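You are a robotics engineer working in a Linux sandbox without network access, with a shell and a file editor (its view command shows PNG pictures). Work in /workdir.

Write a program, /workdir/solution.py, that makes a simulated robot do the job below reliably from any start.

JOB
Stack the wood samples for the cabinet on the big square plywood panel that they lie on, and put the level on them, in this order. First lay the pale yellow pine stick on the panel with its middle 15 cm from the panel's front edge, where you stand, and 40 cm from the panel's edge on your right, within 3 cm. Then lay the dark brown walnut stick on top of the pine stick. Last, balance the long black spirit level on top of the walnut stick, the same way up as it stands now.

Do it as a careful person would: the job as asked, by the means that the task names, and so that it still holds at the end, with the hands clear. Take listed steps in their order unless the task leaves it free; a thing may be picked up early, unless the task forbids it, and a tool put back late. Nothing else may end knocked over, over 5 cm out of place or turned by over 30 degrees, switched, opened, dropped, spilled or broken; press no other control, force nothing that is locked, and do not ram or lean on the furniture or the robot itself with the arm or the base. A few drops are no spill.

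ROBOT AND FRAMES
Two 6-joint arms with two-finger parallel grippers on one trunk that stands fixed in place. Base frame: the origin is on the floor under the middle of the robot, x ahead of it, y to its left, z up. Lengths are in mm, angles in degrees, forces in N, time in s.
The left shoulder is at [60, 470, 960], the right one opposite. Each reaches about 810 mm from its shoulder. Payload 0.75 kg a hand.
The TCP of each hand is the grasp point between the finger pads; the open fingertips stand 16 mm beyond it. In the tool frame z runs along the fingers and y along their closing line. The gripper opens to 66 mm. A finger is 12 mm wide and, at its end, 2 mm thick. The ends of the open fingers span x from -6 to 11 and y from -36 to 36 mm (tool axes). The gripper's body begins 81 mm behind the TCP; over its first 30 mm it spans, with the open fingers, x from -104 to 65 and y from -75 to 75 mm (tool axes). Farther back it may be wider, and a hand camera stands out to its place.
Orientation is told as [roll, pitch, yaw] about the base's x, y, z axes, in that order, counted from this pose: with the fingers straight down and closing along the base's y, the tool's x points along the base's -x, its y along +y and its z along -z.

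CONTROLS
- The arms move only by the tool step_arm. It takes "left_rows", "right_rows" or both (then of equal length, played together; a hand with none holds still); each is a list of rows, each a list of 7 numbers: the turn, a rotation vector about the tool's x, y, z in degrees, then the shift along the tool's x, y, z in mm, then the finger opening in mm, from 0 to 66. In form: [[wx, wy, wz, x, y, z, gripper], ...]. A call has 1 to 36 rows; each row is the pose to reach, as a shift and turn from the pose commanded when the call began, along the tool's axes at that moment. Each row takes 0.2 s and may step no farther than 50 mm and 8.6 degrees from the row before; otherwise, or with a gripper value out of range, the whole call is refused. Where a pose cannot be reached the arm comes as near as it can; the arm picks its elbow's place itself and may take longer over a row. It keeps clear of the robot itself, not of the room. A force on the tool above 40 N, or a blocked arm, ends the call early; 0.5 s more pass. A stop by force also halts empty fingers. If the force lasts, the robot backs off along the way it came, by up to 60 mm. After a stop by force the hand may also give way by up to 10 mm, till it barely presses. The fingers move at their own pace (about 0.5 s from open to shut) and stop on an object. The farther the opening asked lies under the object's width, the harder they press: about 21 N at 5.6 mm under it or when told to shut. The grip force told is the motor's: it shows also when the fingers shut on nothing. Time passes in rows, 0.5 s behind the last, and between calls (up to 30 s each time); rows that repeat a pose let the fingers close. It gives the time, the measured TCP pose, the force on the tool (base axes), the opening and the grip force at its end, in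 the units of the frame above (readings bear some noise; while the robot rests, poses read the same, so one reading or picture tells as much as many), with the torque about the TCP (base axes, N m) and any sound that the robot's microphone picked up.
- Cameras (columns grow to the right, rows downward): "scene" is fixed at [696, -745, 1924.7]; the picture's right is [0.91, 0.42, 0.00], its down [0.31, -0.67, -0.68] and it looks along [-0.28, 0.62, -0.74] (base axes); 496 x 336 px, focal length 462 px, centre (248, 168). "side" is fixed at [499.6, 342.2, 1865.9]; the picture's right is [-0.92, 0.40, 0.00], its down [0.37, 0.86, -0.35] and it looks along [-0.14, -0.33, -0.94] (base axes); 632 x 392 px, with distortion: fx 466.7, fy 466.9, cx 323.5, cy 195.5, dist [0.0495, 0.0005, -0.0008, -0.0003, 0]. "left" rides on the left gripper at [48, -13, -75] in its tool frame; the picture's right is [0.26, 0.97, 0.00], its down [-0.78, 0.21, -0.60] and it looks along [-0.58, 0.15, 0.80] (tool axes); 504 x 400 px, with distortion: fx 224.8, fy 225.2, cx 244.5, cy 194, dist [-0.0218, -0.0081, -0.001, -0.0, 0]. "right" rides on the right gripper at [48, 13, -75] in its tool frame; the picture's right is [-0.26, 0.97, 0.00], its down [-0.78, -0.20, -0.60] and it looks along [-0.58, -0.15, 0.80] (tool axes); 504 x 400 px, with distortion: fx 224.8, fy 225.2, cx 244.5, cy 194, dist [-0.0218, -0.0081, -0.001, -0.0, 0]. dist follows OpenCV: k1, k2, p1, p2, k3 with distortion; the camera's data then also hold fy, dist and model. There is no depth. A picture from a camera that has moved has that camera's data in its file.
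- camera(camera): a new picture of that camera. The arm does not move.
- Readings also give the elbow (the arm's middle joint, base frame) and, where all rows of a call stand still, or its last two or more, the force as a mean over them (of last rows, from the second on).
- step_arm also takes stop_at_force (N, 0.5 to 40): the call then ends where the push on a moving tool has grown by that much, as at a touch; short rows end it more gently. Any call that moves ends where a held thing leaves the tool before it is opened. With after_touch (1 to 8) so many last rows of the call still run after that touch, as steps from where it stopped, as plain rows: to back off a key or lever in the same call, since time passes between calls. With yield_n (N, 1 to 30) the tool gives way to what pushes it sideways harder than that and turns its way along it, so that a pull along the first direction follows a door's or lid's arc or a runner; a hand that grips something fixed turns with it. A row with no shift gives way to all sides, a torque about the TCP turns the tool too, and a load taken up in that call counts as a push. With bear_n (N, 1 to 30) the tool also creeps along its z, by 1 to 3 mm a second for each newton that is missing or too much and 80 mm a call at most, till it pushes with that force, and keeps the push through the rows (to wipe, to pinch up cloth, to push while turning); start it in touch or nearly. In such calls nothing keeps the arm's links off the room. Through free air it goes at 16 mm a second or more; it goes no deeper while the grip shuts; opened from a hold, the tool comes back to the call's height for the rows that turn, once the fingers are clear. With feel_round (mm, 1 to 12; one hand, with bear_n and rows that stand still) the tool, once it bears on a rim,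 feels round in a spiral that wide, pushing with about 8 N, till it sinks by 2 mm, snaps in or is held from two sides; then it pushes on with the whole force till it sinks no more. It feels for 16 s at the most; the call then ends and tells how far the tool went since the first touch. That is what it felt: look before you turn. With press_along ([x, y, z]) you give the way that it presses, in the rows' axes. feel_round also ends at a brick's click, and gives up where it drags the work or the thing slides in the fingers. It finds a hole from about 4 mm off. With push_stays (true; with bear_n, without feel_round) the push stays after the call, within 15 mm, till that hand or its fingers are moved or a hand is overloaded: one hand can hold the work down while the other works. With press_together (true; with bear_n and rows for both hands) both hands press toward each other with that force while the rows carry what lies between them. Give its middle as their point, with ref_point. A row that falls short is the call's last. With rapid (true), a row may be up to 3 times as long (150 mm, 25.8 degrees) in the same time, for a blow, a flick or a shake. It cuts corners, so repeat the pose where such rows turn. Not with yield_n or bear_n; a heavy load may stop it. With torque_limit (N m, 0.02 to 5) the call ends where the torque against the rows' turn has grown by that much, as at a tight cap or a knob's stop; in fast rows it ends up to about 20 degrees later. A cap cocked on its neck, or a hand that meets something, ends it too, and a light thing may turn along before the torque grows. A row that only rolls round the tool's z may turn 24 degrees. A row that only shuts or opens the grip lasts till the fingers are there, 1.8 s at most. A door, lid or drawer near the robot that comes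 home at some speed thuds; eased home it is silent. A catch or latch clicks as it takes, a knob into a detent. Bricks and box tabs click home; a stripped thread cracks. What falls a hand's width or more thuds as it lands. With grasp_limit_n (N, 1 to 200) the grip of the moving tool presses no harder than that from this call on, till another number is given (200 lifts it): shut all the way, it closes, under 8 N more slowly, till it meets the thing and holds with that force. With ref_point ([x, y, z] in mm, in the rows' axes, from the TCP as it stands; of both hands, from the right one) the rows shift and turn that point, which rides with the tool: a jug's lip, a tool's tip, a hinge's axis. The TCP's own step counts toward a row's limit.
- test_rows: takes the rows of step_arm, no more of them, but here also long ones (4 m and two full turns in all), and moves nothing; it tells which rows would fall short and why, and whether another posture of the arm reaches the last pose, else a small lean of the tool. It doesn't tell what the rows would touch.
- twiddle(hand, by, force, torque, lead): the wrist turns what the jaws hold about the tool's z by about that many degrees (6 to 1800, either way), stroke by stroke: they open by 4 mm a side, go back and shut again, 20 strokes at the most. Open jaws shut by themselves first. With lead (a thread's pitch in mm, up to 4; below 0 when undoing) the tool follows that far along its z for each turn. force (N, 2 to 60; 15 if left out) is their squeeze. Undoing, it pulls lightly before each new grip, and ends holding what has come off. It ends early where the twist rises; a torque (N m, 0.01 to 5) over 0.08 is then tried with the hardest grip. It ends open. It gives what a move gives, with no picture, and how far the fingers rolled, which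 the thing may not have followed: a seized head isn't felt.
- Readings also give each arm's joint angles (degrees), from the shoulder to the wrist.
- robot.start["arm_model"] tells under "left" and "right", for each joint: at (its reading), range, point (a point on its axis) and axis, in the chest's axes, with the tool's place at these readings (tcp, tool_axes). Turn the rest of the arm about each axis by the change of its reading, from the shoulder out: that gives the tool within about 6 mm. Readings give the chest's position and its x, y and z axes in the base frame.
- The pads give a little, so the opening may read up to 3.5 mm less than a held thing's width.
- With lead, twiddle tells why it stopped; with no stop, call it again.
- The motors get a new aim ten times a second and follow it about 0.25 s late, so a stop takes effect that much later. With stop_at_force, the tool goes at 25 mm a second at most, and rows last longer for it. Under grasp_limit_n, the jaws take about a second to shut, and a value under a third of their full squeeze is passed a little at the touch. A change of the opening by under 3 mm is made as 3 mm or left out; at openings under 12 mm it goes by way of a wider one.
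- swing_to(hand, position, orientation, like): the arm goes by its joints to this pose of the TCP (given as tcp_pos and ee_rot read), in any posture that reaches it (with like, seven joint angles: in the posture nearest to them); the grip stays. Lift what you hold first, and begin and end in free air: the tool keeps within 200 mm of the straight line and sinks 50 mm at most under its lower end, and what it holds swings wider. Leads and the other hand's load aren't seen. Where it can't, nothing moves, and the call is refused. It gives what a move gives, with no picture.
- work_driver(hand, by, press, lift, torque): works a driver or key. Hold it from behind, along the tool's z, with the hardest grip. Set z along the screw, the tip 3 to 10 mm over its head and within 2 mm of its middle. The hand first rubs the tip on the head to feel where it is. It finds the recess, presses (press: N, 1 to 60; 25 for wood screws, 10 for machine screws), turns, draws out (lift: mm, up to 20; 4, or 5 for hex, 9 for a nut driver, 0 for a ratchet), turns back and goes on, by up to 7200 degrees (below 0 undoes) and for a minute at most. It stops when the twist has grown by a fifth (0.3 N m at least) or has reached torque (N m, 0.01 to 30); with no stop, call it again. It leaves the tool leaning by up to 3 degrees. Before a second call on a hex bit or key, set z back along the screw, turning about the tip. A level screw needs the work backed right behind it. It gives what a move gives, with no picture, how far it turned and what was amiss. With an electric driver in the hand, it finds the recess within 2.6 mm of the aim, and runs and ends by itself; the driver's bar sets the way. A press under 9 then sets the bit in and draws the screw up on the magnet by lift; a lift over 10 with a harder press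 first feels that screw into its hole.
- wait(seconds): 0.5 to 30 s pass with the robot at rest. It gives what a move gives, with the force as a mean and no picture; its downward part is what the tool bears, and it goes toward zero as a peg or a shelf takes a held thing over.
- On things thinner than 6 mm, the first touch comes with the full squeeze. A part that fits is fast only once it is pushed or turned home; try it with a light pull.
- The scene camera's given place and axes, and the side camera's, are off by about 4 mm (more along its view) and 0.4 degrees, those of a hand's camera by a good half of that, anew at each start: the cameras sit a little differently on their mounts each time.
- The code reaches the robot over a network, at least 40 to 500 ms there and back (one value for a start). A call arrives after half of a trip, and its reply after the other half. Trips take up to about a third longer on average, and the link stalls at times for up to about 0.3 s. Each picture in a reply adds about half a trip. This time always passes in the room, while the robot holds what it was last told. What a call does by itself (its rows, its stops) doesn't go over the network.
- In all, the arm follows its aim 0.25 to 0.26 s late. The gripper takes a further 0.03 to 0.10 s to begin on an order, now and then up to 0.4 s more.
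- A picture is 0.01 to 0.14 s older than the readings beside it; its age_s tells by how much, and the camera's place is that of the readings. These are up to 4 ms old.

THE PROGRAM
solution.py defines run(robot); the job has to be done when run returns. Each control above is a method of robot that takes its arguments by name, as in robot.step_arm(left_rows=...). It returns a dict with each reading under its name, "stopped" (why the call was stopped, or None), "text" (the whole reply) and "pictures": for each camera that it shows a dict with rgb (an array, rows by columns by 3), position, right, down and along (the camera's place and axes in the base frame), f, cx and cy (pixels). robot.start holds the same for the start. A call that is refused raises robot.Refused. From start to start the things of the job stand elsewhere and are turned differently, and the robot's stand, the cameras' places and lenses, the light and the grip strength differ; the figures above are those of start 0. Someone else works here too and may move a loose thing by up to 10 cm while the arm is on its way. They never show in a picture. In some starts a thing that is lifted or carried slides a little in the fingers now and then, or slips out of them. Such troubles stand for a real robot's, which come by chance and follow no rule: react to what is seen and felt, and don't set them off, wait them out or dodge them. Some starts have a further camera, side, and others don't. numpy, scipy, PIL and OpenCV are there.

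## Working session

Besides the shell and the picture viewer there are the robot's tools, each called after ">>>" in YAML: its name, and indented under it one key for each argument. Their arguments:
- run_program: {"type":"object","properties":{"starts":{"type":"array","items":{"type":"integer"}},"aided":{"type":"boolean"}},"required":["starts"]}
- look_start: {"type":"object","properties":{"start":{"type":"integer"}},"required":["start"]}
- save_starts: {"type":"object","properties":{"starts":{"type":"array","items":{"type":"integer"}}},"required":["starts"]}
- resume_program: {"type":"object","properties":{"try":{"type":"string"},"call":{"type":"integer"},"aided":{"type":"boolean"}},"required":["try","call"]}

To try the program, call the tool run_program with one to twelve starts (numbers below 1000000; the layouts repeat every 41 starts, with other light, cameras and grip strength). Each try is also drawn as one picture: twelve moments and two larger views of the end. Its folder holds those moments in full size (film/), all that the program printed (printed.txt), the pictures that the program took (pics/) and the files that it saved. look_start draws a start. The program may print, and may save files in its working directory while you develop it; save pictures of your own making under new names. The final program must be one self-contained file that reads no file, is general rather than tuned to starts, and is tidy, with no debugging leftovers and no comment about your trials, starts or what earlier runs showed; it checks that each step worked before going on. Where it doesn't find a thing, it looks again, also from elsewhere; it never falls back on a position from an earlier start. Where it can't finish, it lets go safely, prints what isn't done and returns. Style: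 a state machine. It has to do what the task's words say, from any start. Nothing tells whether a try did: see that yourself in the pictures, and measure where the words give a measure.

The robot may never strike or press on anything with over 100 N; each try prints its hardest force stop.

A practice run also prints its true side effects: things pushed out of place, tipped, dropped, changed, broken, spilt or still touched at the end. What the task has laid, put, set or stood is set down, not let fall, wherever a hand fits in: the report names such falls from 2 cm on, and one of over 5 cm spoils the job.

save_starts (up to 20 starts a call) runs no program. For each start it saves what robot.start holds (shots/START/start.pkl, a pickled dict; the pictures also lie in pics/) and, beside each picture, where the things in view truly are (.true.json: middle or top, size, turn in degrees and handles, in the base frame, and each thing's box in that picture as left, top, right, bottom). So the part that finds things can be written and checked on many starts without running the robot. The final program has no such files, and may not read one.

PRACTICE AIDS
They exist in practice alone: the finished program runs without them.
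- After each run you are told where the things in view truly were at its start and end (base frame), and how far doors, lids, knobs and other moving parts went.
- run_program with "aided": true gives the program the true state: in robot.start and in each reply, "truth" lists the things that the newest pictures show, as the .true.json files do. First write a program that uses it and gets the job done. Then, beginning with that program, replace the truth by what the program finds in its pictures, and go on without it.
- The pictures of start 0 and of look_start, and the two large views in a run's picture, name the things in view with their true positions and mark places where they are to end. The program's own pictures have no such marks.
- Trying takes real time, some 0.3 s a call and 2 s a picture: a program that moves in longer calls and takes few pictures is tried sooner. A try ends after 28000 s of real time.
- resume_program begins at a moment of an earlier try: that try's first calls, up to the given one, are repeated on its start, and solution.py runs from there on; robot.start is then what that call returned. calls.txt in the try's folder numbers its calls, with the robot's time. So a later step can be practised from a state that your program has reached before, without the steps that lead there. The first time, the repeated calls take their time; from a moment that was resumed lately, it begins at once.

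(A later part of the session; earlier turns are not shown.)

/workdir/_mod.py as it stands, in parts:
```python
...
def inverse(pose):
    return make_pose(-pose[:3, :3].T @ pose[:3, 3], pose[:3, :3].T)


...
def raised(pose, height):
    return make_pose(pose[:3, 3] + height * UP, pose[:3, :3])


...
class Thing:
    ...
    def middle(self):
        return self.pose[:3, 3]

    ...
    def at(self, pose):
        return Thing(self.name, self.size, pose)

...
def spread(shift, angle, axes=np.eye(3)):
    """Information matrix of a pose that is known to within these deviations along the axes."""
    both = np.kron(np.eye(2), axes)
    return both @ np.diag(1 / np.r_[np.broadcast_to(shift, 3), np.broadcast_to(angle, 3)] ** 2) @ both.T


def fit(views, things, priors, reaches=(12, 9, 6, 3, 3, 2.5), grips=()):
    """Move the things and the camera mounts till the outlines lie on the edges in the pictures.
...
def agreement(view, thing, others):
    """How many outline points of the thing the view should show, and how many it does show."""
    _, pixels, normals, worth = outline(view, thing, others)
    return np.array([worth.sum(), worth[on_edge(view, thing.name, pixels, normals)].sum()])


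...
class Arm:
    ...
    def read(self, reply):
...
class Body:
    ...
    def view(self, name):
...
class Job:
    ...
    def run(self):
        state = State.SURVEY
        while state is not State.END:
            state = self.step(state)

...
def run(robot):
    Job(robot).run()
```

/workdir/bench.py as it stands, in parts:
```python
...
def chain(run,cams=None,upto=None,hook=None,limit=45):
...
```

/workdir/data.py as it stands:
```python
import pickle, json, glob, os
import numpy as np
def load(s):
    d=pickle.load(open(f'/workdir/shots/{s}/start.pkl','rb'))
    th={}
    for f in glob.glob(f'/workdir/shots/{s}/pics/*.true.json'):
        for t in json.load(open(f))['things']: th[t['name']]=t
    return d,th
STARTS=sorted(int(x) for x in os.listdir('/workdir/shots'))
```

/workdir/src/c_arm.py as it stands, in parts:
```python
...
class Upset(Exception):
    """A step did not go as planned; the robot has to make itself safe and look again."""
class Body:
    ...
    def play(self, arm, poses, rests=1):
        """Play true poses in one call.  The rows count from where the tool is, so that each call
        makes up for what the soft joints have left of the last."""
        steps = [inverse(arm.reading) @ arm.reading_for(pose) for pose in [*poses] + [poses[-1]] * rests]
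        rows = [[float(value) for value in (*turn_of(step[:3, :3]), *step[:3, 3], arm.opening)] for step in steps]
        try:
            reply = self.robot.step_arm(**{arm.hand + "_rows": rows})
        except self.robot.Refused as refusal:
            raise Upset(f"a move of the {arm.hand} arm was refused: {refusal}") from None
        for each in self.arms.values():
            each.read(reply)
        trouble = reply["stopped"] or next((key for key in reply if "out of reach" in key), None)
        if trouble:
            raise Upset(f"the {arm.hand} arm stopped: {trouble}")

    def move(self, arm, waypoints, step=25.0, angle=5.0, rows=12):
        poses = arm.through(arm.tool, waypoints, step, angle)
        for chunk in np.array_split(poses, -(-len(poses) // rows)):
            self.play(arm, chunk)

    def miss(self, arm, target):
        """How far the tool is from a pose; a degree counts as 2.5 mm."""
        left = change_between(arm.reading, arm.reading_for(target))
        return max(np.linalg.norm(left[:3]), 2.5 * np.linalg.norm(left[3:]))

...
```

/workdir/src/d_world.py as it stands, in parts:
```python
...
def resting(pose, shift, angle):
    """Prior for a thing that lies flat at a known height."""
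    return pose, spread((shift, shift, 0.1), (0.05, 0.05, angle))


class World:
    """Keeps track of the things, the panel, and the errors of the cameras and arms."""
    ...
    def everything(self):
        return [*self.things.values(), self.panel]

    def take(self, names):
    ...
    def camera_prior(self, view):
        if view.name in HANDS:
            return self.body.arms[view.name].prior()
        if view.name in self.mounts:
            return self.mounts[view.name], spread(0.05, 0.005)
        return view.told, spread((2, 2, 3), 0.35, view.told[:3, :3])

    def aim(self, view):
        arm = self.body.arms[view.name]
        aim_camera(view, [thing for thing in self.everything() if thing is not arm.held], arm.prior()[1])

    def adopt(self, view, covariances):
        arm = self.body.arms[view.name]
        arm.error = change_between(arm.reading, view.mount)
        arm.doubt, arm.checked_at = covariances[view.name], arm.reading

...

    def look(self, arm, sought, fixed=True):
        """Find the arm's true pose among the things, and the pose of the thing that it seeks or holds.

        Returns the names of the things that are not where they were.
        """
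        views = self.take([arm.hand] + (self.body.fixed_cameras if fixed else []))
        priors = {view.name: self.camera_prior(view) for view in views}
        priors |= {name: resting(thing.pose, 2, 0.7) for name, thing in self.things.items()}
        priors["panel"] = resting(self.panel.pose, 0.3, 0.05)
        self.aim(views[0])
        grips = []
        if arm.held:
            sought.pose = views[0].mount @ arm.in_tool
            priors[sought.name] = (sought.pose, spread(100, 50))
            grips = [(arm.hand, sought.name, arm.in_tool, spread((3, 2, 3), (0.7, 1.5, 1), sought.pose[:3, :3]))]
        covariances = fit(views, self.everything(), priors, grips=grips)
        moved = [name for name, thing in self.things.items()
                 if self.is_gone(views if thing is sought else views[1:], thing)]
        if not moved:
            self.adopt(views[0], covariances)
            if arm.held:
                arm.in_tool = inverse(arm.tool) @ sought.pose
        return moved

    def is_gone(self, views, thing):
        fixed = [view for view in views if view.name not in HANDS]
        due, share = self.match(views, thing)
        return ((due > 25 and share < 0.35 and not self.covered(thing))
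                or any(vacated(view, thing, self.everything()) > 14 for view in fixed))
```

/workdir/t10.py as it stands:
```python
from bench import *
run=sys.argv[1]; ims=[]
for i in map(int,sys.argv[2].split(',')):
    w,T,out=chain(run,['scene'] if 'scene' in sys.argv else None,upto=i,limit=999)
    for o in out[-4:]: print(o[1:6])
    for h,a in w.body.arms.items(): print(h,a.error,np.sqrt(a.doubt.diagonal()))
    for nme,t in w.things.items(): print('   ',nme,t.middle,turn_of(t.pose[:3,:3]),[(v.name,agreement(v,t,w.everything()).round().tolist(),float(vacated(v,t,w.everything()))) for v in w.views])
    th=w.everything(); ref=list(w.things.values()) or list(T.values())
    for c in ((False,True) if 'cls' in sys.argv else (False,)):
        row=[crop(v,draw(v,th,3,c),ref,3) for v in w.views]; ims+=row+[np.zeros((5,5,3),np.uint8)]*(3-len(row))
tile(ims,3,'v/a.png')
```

```bash
cd /workdir && python - <<'E'
import re
p='src/d_world.py'; s=open(p).read()
old=s[s.index('    def look(self, arm, sought, fixed=True):'):s.index('    def is_gone(')]
new='''    def follow_slide(self, view):
        """If the hand's camera shows the held thing lower in the fingers than it was, take that over."""
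        arm = self.body.arms[view.name]
        found = []
        for drop in (0, 10, 20, 30):
            thing = arm.held.at(raised(view.mount @ arm.in_tool, -drop))
            priors = {view.name: (view.mount, spread(0.01, 0.001)),
                      thing.name: (thing.pose, spread((3, 2, 5), (0.7, 3, 1), thing.pose[:3, :3]))}
            fit([view], [thing], priors, (12, 6, 3, 2.5))
            due, shown = agreement(view, thing, [])
            found.append((shown / max(due, 20) + 0.15 * (drop == 0), drop, thing.pose))
        _, drop, pose = max(found, key=lambda entry: entry[0])
        if drop:
            arm.in_tool = inverse(view.mount) @ pose
        arm.held.pose = view.mount @ arm.in_tool

    def watch(self, arm):
        self.follow_slide(*self.take([arm.hand]))

    def look(self, arm, sought, fixed=True):
        """Find the arm's true pose among the things, and the pose of the thing that it seeks or holds.

        Returns the names of the things that are not where they were.
        """
        views = self.take([arm.hand] + (self.body.fixed_cameras if fixed else []))
        priors = {view.name: self.camera_prior(view) for view in views}
        priors |= {name: resting(thing.pose, 2, 0.7) for name, thing in self.things.items()}
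        priors["panel"] = resting(self.panel.pose, 0.3, 0.05)
        self.aim(views[0])
        grips = []
        if arm.held:
            self.follow_slide(views[0])
            priors[sought.name] = (sought.pose, spread(100, 50))
            grips = [(arm.hand, sought.name, arm.in_tool, spread((3, 2, 3), (0.7, 1.5, 1), sought.pose[:3, :3]))]
        covariances = fit(views, self.everything(), priors, grips=grips)
        moved = [name for name, thing in self.things.items()
                 if self.is_gone(views if thing is sought else views[1:], thing)]
        if not moved:
            self.adopt(views[0], covariances)
            if arm.held:
                arm.in_tool = inverse(arm.tool) @ sought.pose
        return moved

'''
s=s.replace(old,new); open(p,'w').write(s)
E
cat dev.py | head -30
cat > t11.py <<'E'
"""scores of the slide hypotheses in all held looks"""
from bench import *
import dev
def one(run):
    cv2.setNumThreads(1); L=[]
    def hook(i,w,T):
        def fs(view):
            arm=w.body.arms[view.name]; row=[]
            for drop in (0,10,20,30):
                thing=arm.held.at(raised(view.mount@arm.in_tool,-drop)); z0=(view.mount@arm.in_tool)[2,3]
                priors={view.name:(view.mount,spread(0.01,0.001)),thing.name:(thing.pose,spread((3,2,5),(0.7,3,1),thing.pose[:3,:3]))}
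                fit([view],[thing],priors,(12,6,3,2.5)); due,shown=agreement(view,thing,[])
                row.append('%3d/%3d %.2f dz%5.1f'%(shown,due,shown/max(due,20),z0-thing.middle[2]))
            L.append(f'{run[4:]} {i:2d} {arm.held.name[0]} '+' | '.join(row))
            World.follow_slide(w,view)
        w.follow_slide=fs
    chain(run,None,None,hook); return L
if __name__=='__main__':
    runs=[os.path.basename(d) for p in sys.argv[1].split(',') for d in sorted(glob.glob(f'runs/{p}*'))]
    with Pool(2) as p: res=sum(p.map(one,runs,1),[])
    open('v/slide.txt','w').write('\n'.join(res))
    for l in res:
        sc=[float(x.split()[-3] if x.split()[-2]=='dz' else x.split()[-2]) for x in l.split('|')]
        if sc[0]<0.7 or max(sc[1:])>sc[0]+0.05: print(l)
    print(len(res))
E
export OMP_NUM_THREADS=1; time python t11.py 010,011
```

```text
import glob
_src=''.join(open(f).read() for f in sorted(glob.glob('/workdir/src/[a-y]_*.py')))
open('/workdir/_mod.py','w').write(_src)
from _mod import *
from data import *
NAMES={'pine':'pine offcut','walnut':'walnut offcut','level':'spirit level'}
def truth_things(th):
    out={}
    for n,k in NAMES.items():
        if k in th:
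            t=th[k]; out[n]=Thing(n,np.array(SIZES[n]),flat_pose(t['centre'][0],t['centre'][1],t['centre'][2],t['yaw']+(90 if n=='pine' else 0)))
    t=th['square plywood panel']; P=flat_pose(*t['centre'][:2],932,0.573)@make_pose([-762.5,-762.5,0]); out['panel']=Thing('panel',np.zeros(3),P)
    return out
def draw(view,things,scale=2,cls=False):
    im=view.rgb[...,::-1].copy(); im=255*(im/255)**0.7
    if cls: im=255*np.dstack([view.classes['level']*0.7+view.classes['panel']*0.2,view.classes['pine']+view.classes['panel']*0.2+view.classes['vial'],view.classes['walnut']+view.classes['pine']+view.classes['panel']*0.2]).clip(0,1)
    im[...,1]+=40*(1-view.clear)
    im=cv2.resize(im.clip(0,255).astype(np.uint8),None,fx=scale,fy=scale,interpolation=cv2.INTER_LINEAR)
    for t in things:
        pts,px,n,_=outline(view,t,things)
        if not len(px): continue
        o,w=find_edges(view,t.name,px,n,3)
        for p,oo,ww in zip(px,o,w):
            cv2.circle(im,tuple(np.round((p+0.5)*scale-0.5).astype(int)),3 if view.name in HANDS else 1,(0,255,0) if ww>0.3 and abs(oo)<1.6 else (0,0,255),-1)
    return im
def tile(ims,n,path):
    h=max(i.shape[0] for i in ims); w=max(i.shape[1] for i in ims)
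    ims=[cv2.copyMakeBorder(i,0,h-i.shape[0],0,w-i.shape[1],cv2.BORDER_CONSTANT) for i in ims]
    while len(ims)%n: ims.append(np.zeros_like(ims[0]))
    cv2.imwrite(path,np.vstack([np.hstack(ims[i:i+n]) for i in range(0,len(ims),n)]))
start0 19 l  21/ 48 0.44 dz  0.1 |  25/ 50 0.51 dz  0.9 |  12/ 56 0.23 dz 19.6 |  16/ 59 0.28 dz 37.7
start0 20 l  33/ 47 0.69 dz -0.0 |  20/ 52 0.38 dz  2.1 |  11/ 56 0.21 dz 19.5 |  18/ 60 0.31 dz 38.0
start1  6 p  23/ 47 0.49 dz -1.5 |  25/ 46 0.54 dz -0.3 |  12/ 57 0.21 dz 12.5 |   0/ 73 0.00 dz 30.0
start2 22 l  14/ 25 0.57 dz  0.1 |   7/ 36 0.21 dz 10.8 |   4/ 40 0.10 dz 19.5 |   5/ 41 0.13 dz 25.0
start2 23 l  13/ 29 0.47 dz -2.9 |   6/ 36 0.19 dz 12.7 |   5/ 38 0.13 dz 14.8 |   4/ 41 0.10 dz 26.8
start5  3 p  27/ 48 0.56 dz -1.3 |  10/ 58 0.17 dz 10.7 |  12/ 60 0.20 dz 18.6 |  15/ 63 0.24 dz 26.4
start5  4 p  32/ 48 0.67 dz  1.7 |  35/ 49 0.71 dz  1.8 |  15/ 61 0.25 dz 17.9 |  17/ 64 0.27 dz 27.0
start5  5 p  28/ 47 0.60 dz  0.2 |  29/ 48 0.60 dz  0.3 |  16/ 61 0.26 dz 16.3 |  16/ 62 0.26 dz 23.9
start10  3 p  33/ 54 0.61 dz  5.1 |  32/ 55 0.58 dz  5.1 |  16/ 65 0.25 dz 20.9 |  17/ 67 0.25 dz 29.5
start10 17 l  23/ 37 0.62 dz  0.6 |  10/ 45 0.22 dz 15.7 |  10/ 49 0.21 dz 22.4 |  10/ 52 0.20 dz 27.7
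start10 18 l  21/ 37 0.57 dz  0.0 |  10/ 43 0.24 dz  6.9 |   9/ 49 0.19 dz 21.1 |   9/ 53 0.18 dz 28.4
start10 19 l  22/ 36 0.61 dz -0.1 |  23/ 37 0.62 dz -0.0 |   9/ 49 0.19 dz 22.0 |  10/ 53 0.20 dz 28.2
start10 23 l  19/ 37 0.52 dz  0.5 |  11/ 44 0.26 dz 16.8 |  11/ 49 0.23 dz 22.3 |  11/ 51 0.23 dz 28.5
start10 24 l  22/ 39 0.56 dz  2.8 |  22/ 39 0.56 dz  2.9 |  10/ 50 0.20 dz 24.3 |   8/ 53 0.15 dz 30.8
start10 25 l  26/ 39 0.66 dz -0.0 |  26/ 39 0.66 dz  0.1 |  12/ 50 0.24 dz 23.5 |  13/ 54 0.25 dz 30.1
start11  6 p  24/ 49 0.49 dz -0.8 |  10/ 51 0.20 dz  1.4 |  12/ 58 0.21 dz 15.8 |  14/ 60 0.23 dz 24.6
start11  7 p  33/ 48 0.69 dz  0.3 |  33/ 48 0.69 dz  0.4 |  12/ 58 0.21 dz 15.6 |  11/ 60 0.18 dz 24.6
start11  8 p  29/ 47 0.62 dz -0.4 |  29/ 47 0.62 dz -0.4 |  10/ 59 0.17 dz 14.6 |  12/ 59 0.20 dz 22.4
start12  3 p  23/ 48 0.48 dz -1.6 |  23/ 46 0.50 dz  0.1 |  12/ 57 0.21 dz 15.1 |  14/ 60 0.23 dz 24.7
start13  5 l  27/ 58 0.47 dz  6.5 |  27/ 66 0.41 dz  7.3 |  14/ 74 0.19 dz 23.0 |  15/ 72 0.21 dz 32.8
start13 24 l  25/ 48 0.52 dz -1.5 |  63/ 71 0.89 dz 21.6 |  63/ 70 0.90 dz 22.2 |  67/ 78 0.86 dz 24.1
start14  6 p  23/ 45 0.51 dz -1.2 |  21/ 45 0.47 dz -0.4 |  12/ 54 0.22 dz 11.7 |   0/ 68 0.00 dz 30.0
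start14  7 p  31/ 46 0.67 dz  0.1 |  32/ 46 0.70 dz  0.1 |   9/ 55 0.16 dz 16.0 |  11/ 59 0.19 dz 23.2
start14  8 p  29/ 46 0.63 dz  0.2 |  28/ 46 0.61 dz  0.4 |   7/ 55 0.13 dz 15.3 |  11/ 59 0.19 dz 22.2
start15 22 l  31/ 45 0.69 dz -1.9 |  17/ 49 0.35 dz 12.6 |  18/ 59 0.32 dz 17.7 |  16/ 59 0.29 dz 20.3
start17  3 p  38/ 66 0.58 dz -0.2 |  37/ 65 0.57 dz -0.1 |  20/ 66 0.30 dz 13.4 |  13/ 71 0.18 dz 26.4
start17 18 l  40/ 44 0.91 dz  0.5 |  55/ 57 0.97 dz  7.6 |  54/ 57 0.96 dz  8.2 |  55/ 58 0.95 dz  8.9
start6  9 p  39/ 45 0.87 dz -1.2 |  43/ 46 0.93 dz -1.2 |  13/ 56 0.23 dz 13.6 |   0/ 69 0.00 dz 30.0
start6 16 w  42/ 53 0.79 dz -0.1 |  45/ 53 0.85 dz -0.0 |  19/ 63 0.30 dz 19.1 |  18/ 70 0.26 dz 28.5
start6 24 l  24/ 35 0.69 dz  0.4 |  23/ 33 0.69 dz  7.2 |  14/ 46 0.31 dz 15.1 |  14/ 53 0.26 dz 24.1
start6 25 l  18/ 34 0.52 dz -1.1 |   4/ 38 0.11 dz 12.8 |  12/ 46 0.26 dz 13.2 |   4/ 45 0.11 dz 26.3
start6 26 l  21/ 35 0.60 dz -1.8 |  15/ 40 0.38 dz  1.6 |  11/ 46 0.25 dz 15.2 |   2/ 45 0.04 dz 26.6
start8  3 p  51/ 65 0.78 dz -0.9 |  55/ 64 0.86 dz -0.9 |  19/ 67 0.28 dz 16.8 |  18/ 70 0.26 dz 24.8
start8 38 l  18/ 30 0.62 dz -0.7 |   6/ 37 0.17 dz 12.3 |   7/ 38 0.20 dz 14.0 |   5/ 42 0.13 dz 30.1
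169
real	2m2.122s
user	3m47.104s
sys	0m2.829s
```

```bash
cd /workdir && grep "start17\|start13" v/slide.txt; python t10.py 011_start17 16,17 2>&1 | tail -22
```

```text
start13  3 l  39/ 48 0.81 dz -1.8 |  27/ 61 0.44 dz  7.8 |  19/ 76 0.25 dz 18.6 |  26/ 83 0.31 dz 30.1
start13  4 l  36/ 48 0.75 dz -0.2 |  25/ 60 0.42 dz  9.1 |  29/ 66 0.44 dz 19.8 |  28/ 73 0.38 dz 29.8
start13  5 l  27/ 58 0.47 dz  6.5 |  27/ 66 0.41 dz  7.3 |  14/ 74 0.19 dz 23.0 |  15/ 72 0.21 dz 32.8
start13 12 p  33/ 43 0.77 dz -2.3 |  35/ 44 0.80 dz -2.3 |  11/ 53 0.21 dz 11.8 |   0/ 69 0.00 dz 30.1
start13 13 p  32/ 46 0.70 dz -1.2 |  24/ 44 0.55 dz  1.3 |  12/ 55 0.22 dz 12.6 |   0/ 68 0.00 dz 30.0
start13 14 p  39/ 44 0.89 dz  2.5 |  40/ 45 0.89 dz  2.5 |  12/ 54 0.22 dz 13.4 |   0/ 68 0.00 dz 30.0
start13 18 w  48/ 51 0.94 dz -0.3 |  48/ 51 0.94 dz -0.3 |  17/ 61 0.28 dz 19.8 |  17/ 67 0.25 dz 29.4
start13 19 w  50/ 50 1.00 dz  0.0 |  50/ 50 1.00 dz  0.0 |  18/ 61 0.30 dz 19.5 |  18/ 68 0.26 dz 29.0
start13 20 w  48/ 50 0.96 dz  0.1 |  49/ 50 0.98 dz  0.1 |  17/ 61 0.28 dz 19.8 |  17/ 67 0.25 dz 29.4
start13 24 l  25/ 48 0.52 dz -1.5 |  63/ 71 0.89 dz 21.6 |  63/ 70 0.90 dz 22.2 |  67/ 78 0.86 dz 24.1
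start13 25 l  44/ 45 0.98 dz  7.9 |  46/ 46 1.00 dz  8.4 |  45/ 45 1.00 dz  8.9 |  47/ 47 1.00 dz  9.6
start13 26 l  43/ 44 0.99 dz  0.2 |  44/ 45 0.98 dz  0.9 |  45/ 46 1.00 dz  1.4 |  15/ 60 0.26 dz 27.3
start17  3 p  38/ 66 0.58 dz -0.2 |  37/ 65 0.57 dz -0.1 |  20/ 66 0.30 dz 13.4 |  13/ 71 0.18 dz 26.4
start17  4 p  46/ 64 0.72 dz  1.5 |  40/ 64 0.62 dz  3.1 |  28/ 63 0.44 dz 14.5 |  23/ 64 0.36 dz 21.4
start17  8 w  64/ 71 0.90 dz -0.4 |  64/ 71 0.90 dz -0.3 |  30/ 79 0.38 dz 20.3 |  30/ 83 0.36 dz 30.3
start17  9 w  70/ 75 0.93 dz  6.6 |  70/ 74 0.95 dz  6.6 |  68/ 75 0.91 dz  6.7 |  29/ 83 0.35 dz 30.0
start17 16 l  56/ 57 0.99 dz 24.2 |  56/ 57 0.99 dz 25.4 |  57/ 58 0.99 dz 26.1 |  57/ 58 0.99 dz 26.7
start17 17 l  43/ 45 0.96 dz  3.1 |  57/ 58 0.99 dz  8.9 |  56/ 57 0.99 dz  9.5 |  57/ 58 0.98 dz 10.0
start17 18 l  40/ 44 0.91 dz  0.5 |  55/ 57 0.97 dz  7.6 |  54/ 57 0.96 dz  8.2 |  55/ 58 0.95 dz  8.9
(13, 'S', 'pine', [], array([ 0.3,  0.5,  0.1, -0.5]))
(14, 'A', 'level', [], array([0.9, 0.3, 0. , 0.3]))
(15, 'B', 'level', [], array([1. , 0.3, 0. , 0.2]))
(16, 'H', 'level', [], array([ 0.3, -0.7,  3.8, -0.3]))
left [0. 0. 0. 0. 0. 0.] [9.  9.  9.  2.5 2.5 2.5]
right [ 6.5 -2.5 -8.6  0.7  1.7  0.7] [1.3 1.5 2.  0.4 0.3 0.3]
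    level [ 572.5 -298.9 1038.8] [ 1.8  1.9 75.7] [('right', [43.0, 41.0], 0.0), ('scene', [42.0, 30.0], 0.0), ('side', [23.0, 20.0], 0.0)]
    walnut [460.7 -78.8 993.5] [ 0.  -0.  40.2] [('right', [21.0, 20.0], 0.0), ('scene', [36.0, 36.0], 0.0), ('side', [43.0, 43.0], 0.0)]
    pine [460.5 -79.  955.1] [ 0.  -0.  40.8] [('right', [34.0, 33.0], 0.0), ('scene', [16.0, 16.0], 0.0), ('side', [15.0, 15.0], 0.0)]
(14, 'A', 'level', [], array([0.9, 0.3, 0. , 0.3]))
(15, 'B', 'level', [], array([1. , 0.3, 0. , 0.2]))
(16, 'H', 'level', [], array([ 0.3, -0.7,  3.8, -0.3]))
(17, 'H', 'level', [], array([ 0.4, -0.5,  3. ,  0.1]))
left [0. 0. 0. 0. 0. 0.] [9.  9.  9.  2.5 2.5 2.5]
right [ 7.4 -5.4 -8.8  1.1  1.   0.4] [2.6 2.3 2.8 1.  0.9 0.6]
    level [ 448.3  -85.1 1050. ] [ 0.9  0.  40.1] [('right', [44.0, 42.0], 0.0), ('scene', [42.0, 22.0], 0.0), ('side', [23.0, 20.0], 0.0)]
    walnut [459.9 -78.1 993.5] [ 0.  -0.  40.3] [('right', [0.0, 0.0], 0.0), ('scene', [18.0, 18.0], 0.0), ('side', [13.0, 11.0], 0.0)]
    pine [461.  -79.  955.1] [ 0.  -0.  40.7] [('right', [0.0, 0.0], 0.0), ('scene', [16.0, 16.0], 0.0), ('side', [13.0, 11.0], 0.0)]
```

View /workdir/v/a.png

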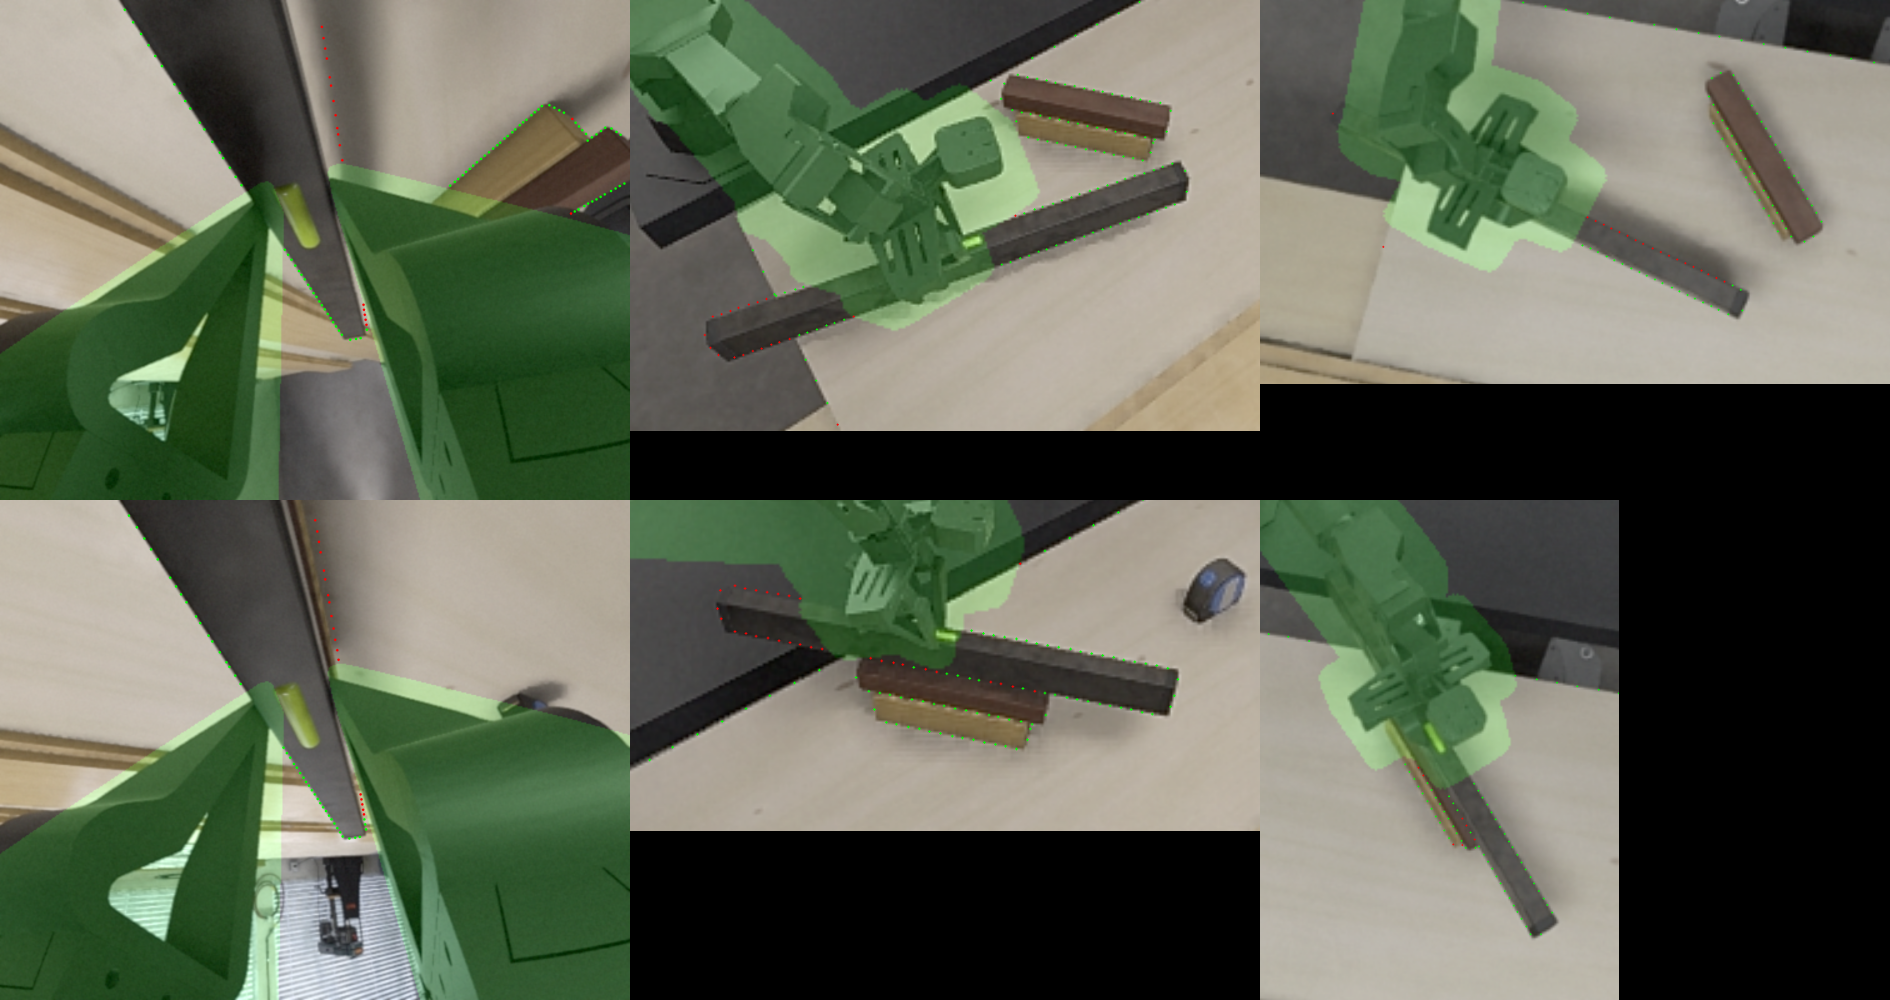

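```bash
cd /workdir && python - <<'E'
p='src/d_world.py'; s=open(p).read()
old=s[s.index('    def follow_slide('):s.index('    def watch(')]
new='''    def follow_slide(self, view):
        """If the hand's camera shows the held thing lower in the fingers than it was, take that over."""
        arm = self.body.arms[view.name]
        expected = view.mount @ arm.in_tool
        found = []
        for guess in (0, 10, 20, 30):
            thing = arm.held.at(raised(expected, -guess))
            priors = {view.name: (view.mount, spread(0.01, 0.001)),
                      thing.name: (thing.pose, spread((3, 2, 7), (0.7, 3, 1), expected[:3, :3]))}
            fit([view], [thing], priors, (12, 6, 3, 2.5))
            due, shown = agreement(view, thing, [])
            drop = expected[2, 3] - thing.middle[2]
            found.append((shown / max(due, 20) - abs(drop) / 200, drop, thing.pose))
        score, drop, pose = max(found, key=lambda entry: entry[0])
        arm.held.pose = pose if drop > 4 and score > 0.45 else expected
        arm.in_tool = inverse(view.mount) @ arm.held.pose

'''
s=s.replace(old,new); open(p,'w').write(s)

p='src/c_arm.py'; s=open(p).read()
old=s[s.index('        trouble = reply["stopped"]'):s.index('    def move(self')]
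new='''        if reply["stopped"]:
            raise Upset(f"the {arm.hand} arm stopped: {reply['stopped']}")
        if any("out of reach" in key for key in reply) and self.miss(arm, poses[-1]) > 25:
            raise Upset(f"the {arm.hand} arm could not reach where it was sent")

'''
s=s.replace(old,new); open(p,'w').write(s)
E
export OMP_NUM_THREADS=1; time python bench.py 010,011
```

```text
BIG 011_start8 19 S pine [0.5 8.3 0.  3.9]
BIG 011_start8 22 H walnut [0.7 5.5 2.5 0.3]
S pine 117 rms [0.6 1.3 0.1 0.5] max [1.7 8.3 0.4 3.9] mean z 0.0
S walnut 117 rms [0.6 1.1 0.4 0.4] max [1.8 4.5 0.7 0.9] mean z 0.4
S level 117 rms [0.6 0.5 0.4 0.3] max [1.4 1.4 1.1 0.7] mean z 0.2
A pine 23 rms [0.5 0.6 0.  0.3] max [1.  1.2 0.  0.6] mean z -0.0
A walnut 29 rms [0.9 1.2 0.4 0.4] max [2.7 3.4 0.7 1. ] mean z 0.3
A level 43 rms [0.8 0.5 0.1 0.3] max [2.3 1.2 0.3 0.6] mean z 0.0
B pine 23 rms [0.7 0.6 0.  0.4] max [1.5 1.3 0.1 0.9] mean z 0.0
B walnut 29 rms [1.4 1.3 0.4 0.6] max [4.4 3.5 0.7 0.9] mean z 0.3
B level 42 rms [1.  0.6 0.1 0.4] max [2.5 1.7 0.3 0.8] mean z 0.0
H pine 48 rms [1.5 1.4 1.7 0.8] max [3.8 4.2 4.3 1.9] mean z 0.8
H walnut 64 rms [0.8 1.5 1.5 0.4] max [2.4 5.5 4.7 1.1] mean z 0.3
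H level 57 rms [0.9 0.9 1.5 0.4] max [2.4 2.5 5.  0.9] mean z 0.6
mean time {'S': np.float64(1.07), 'A': np.float64(0.53), 'B': np.float64(0.23), 'H': np.float64(0.53)}
real	2m24.998s
user	4m42.426s
sys	0m3.206s
```

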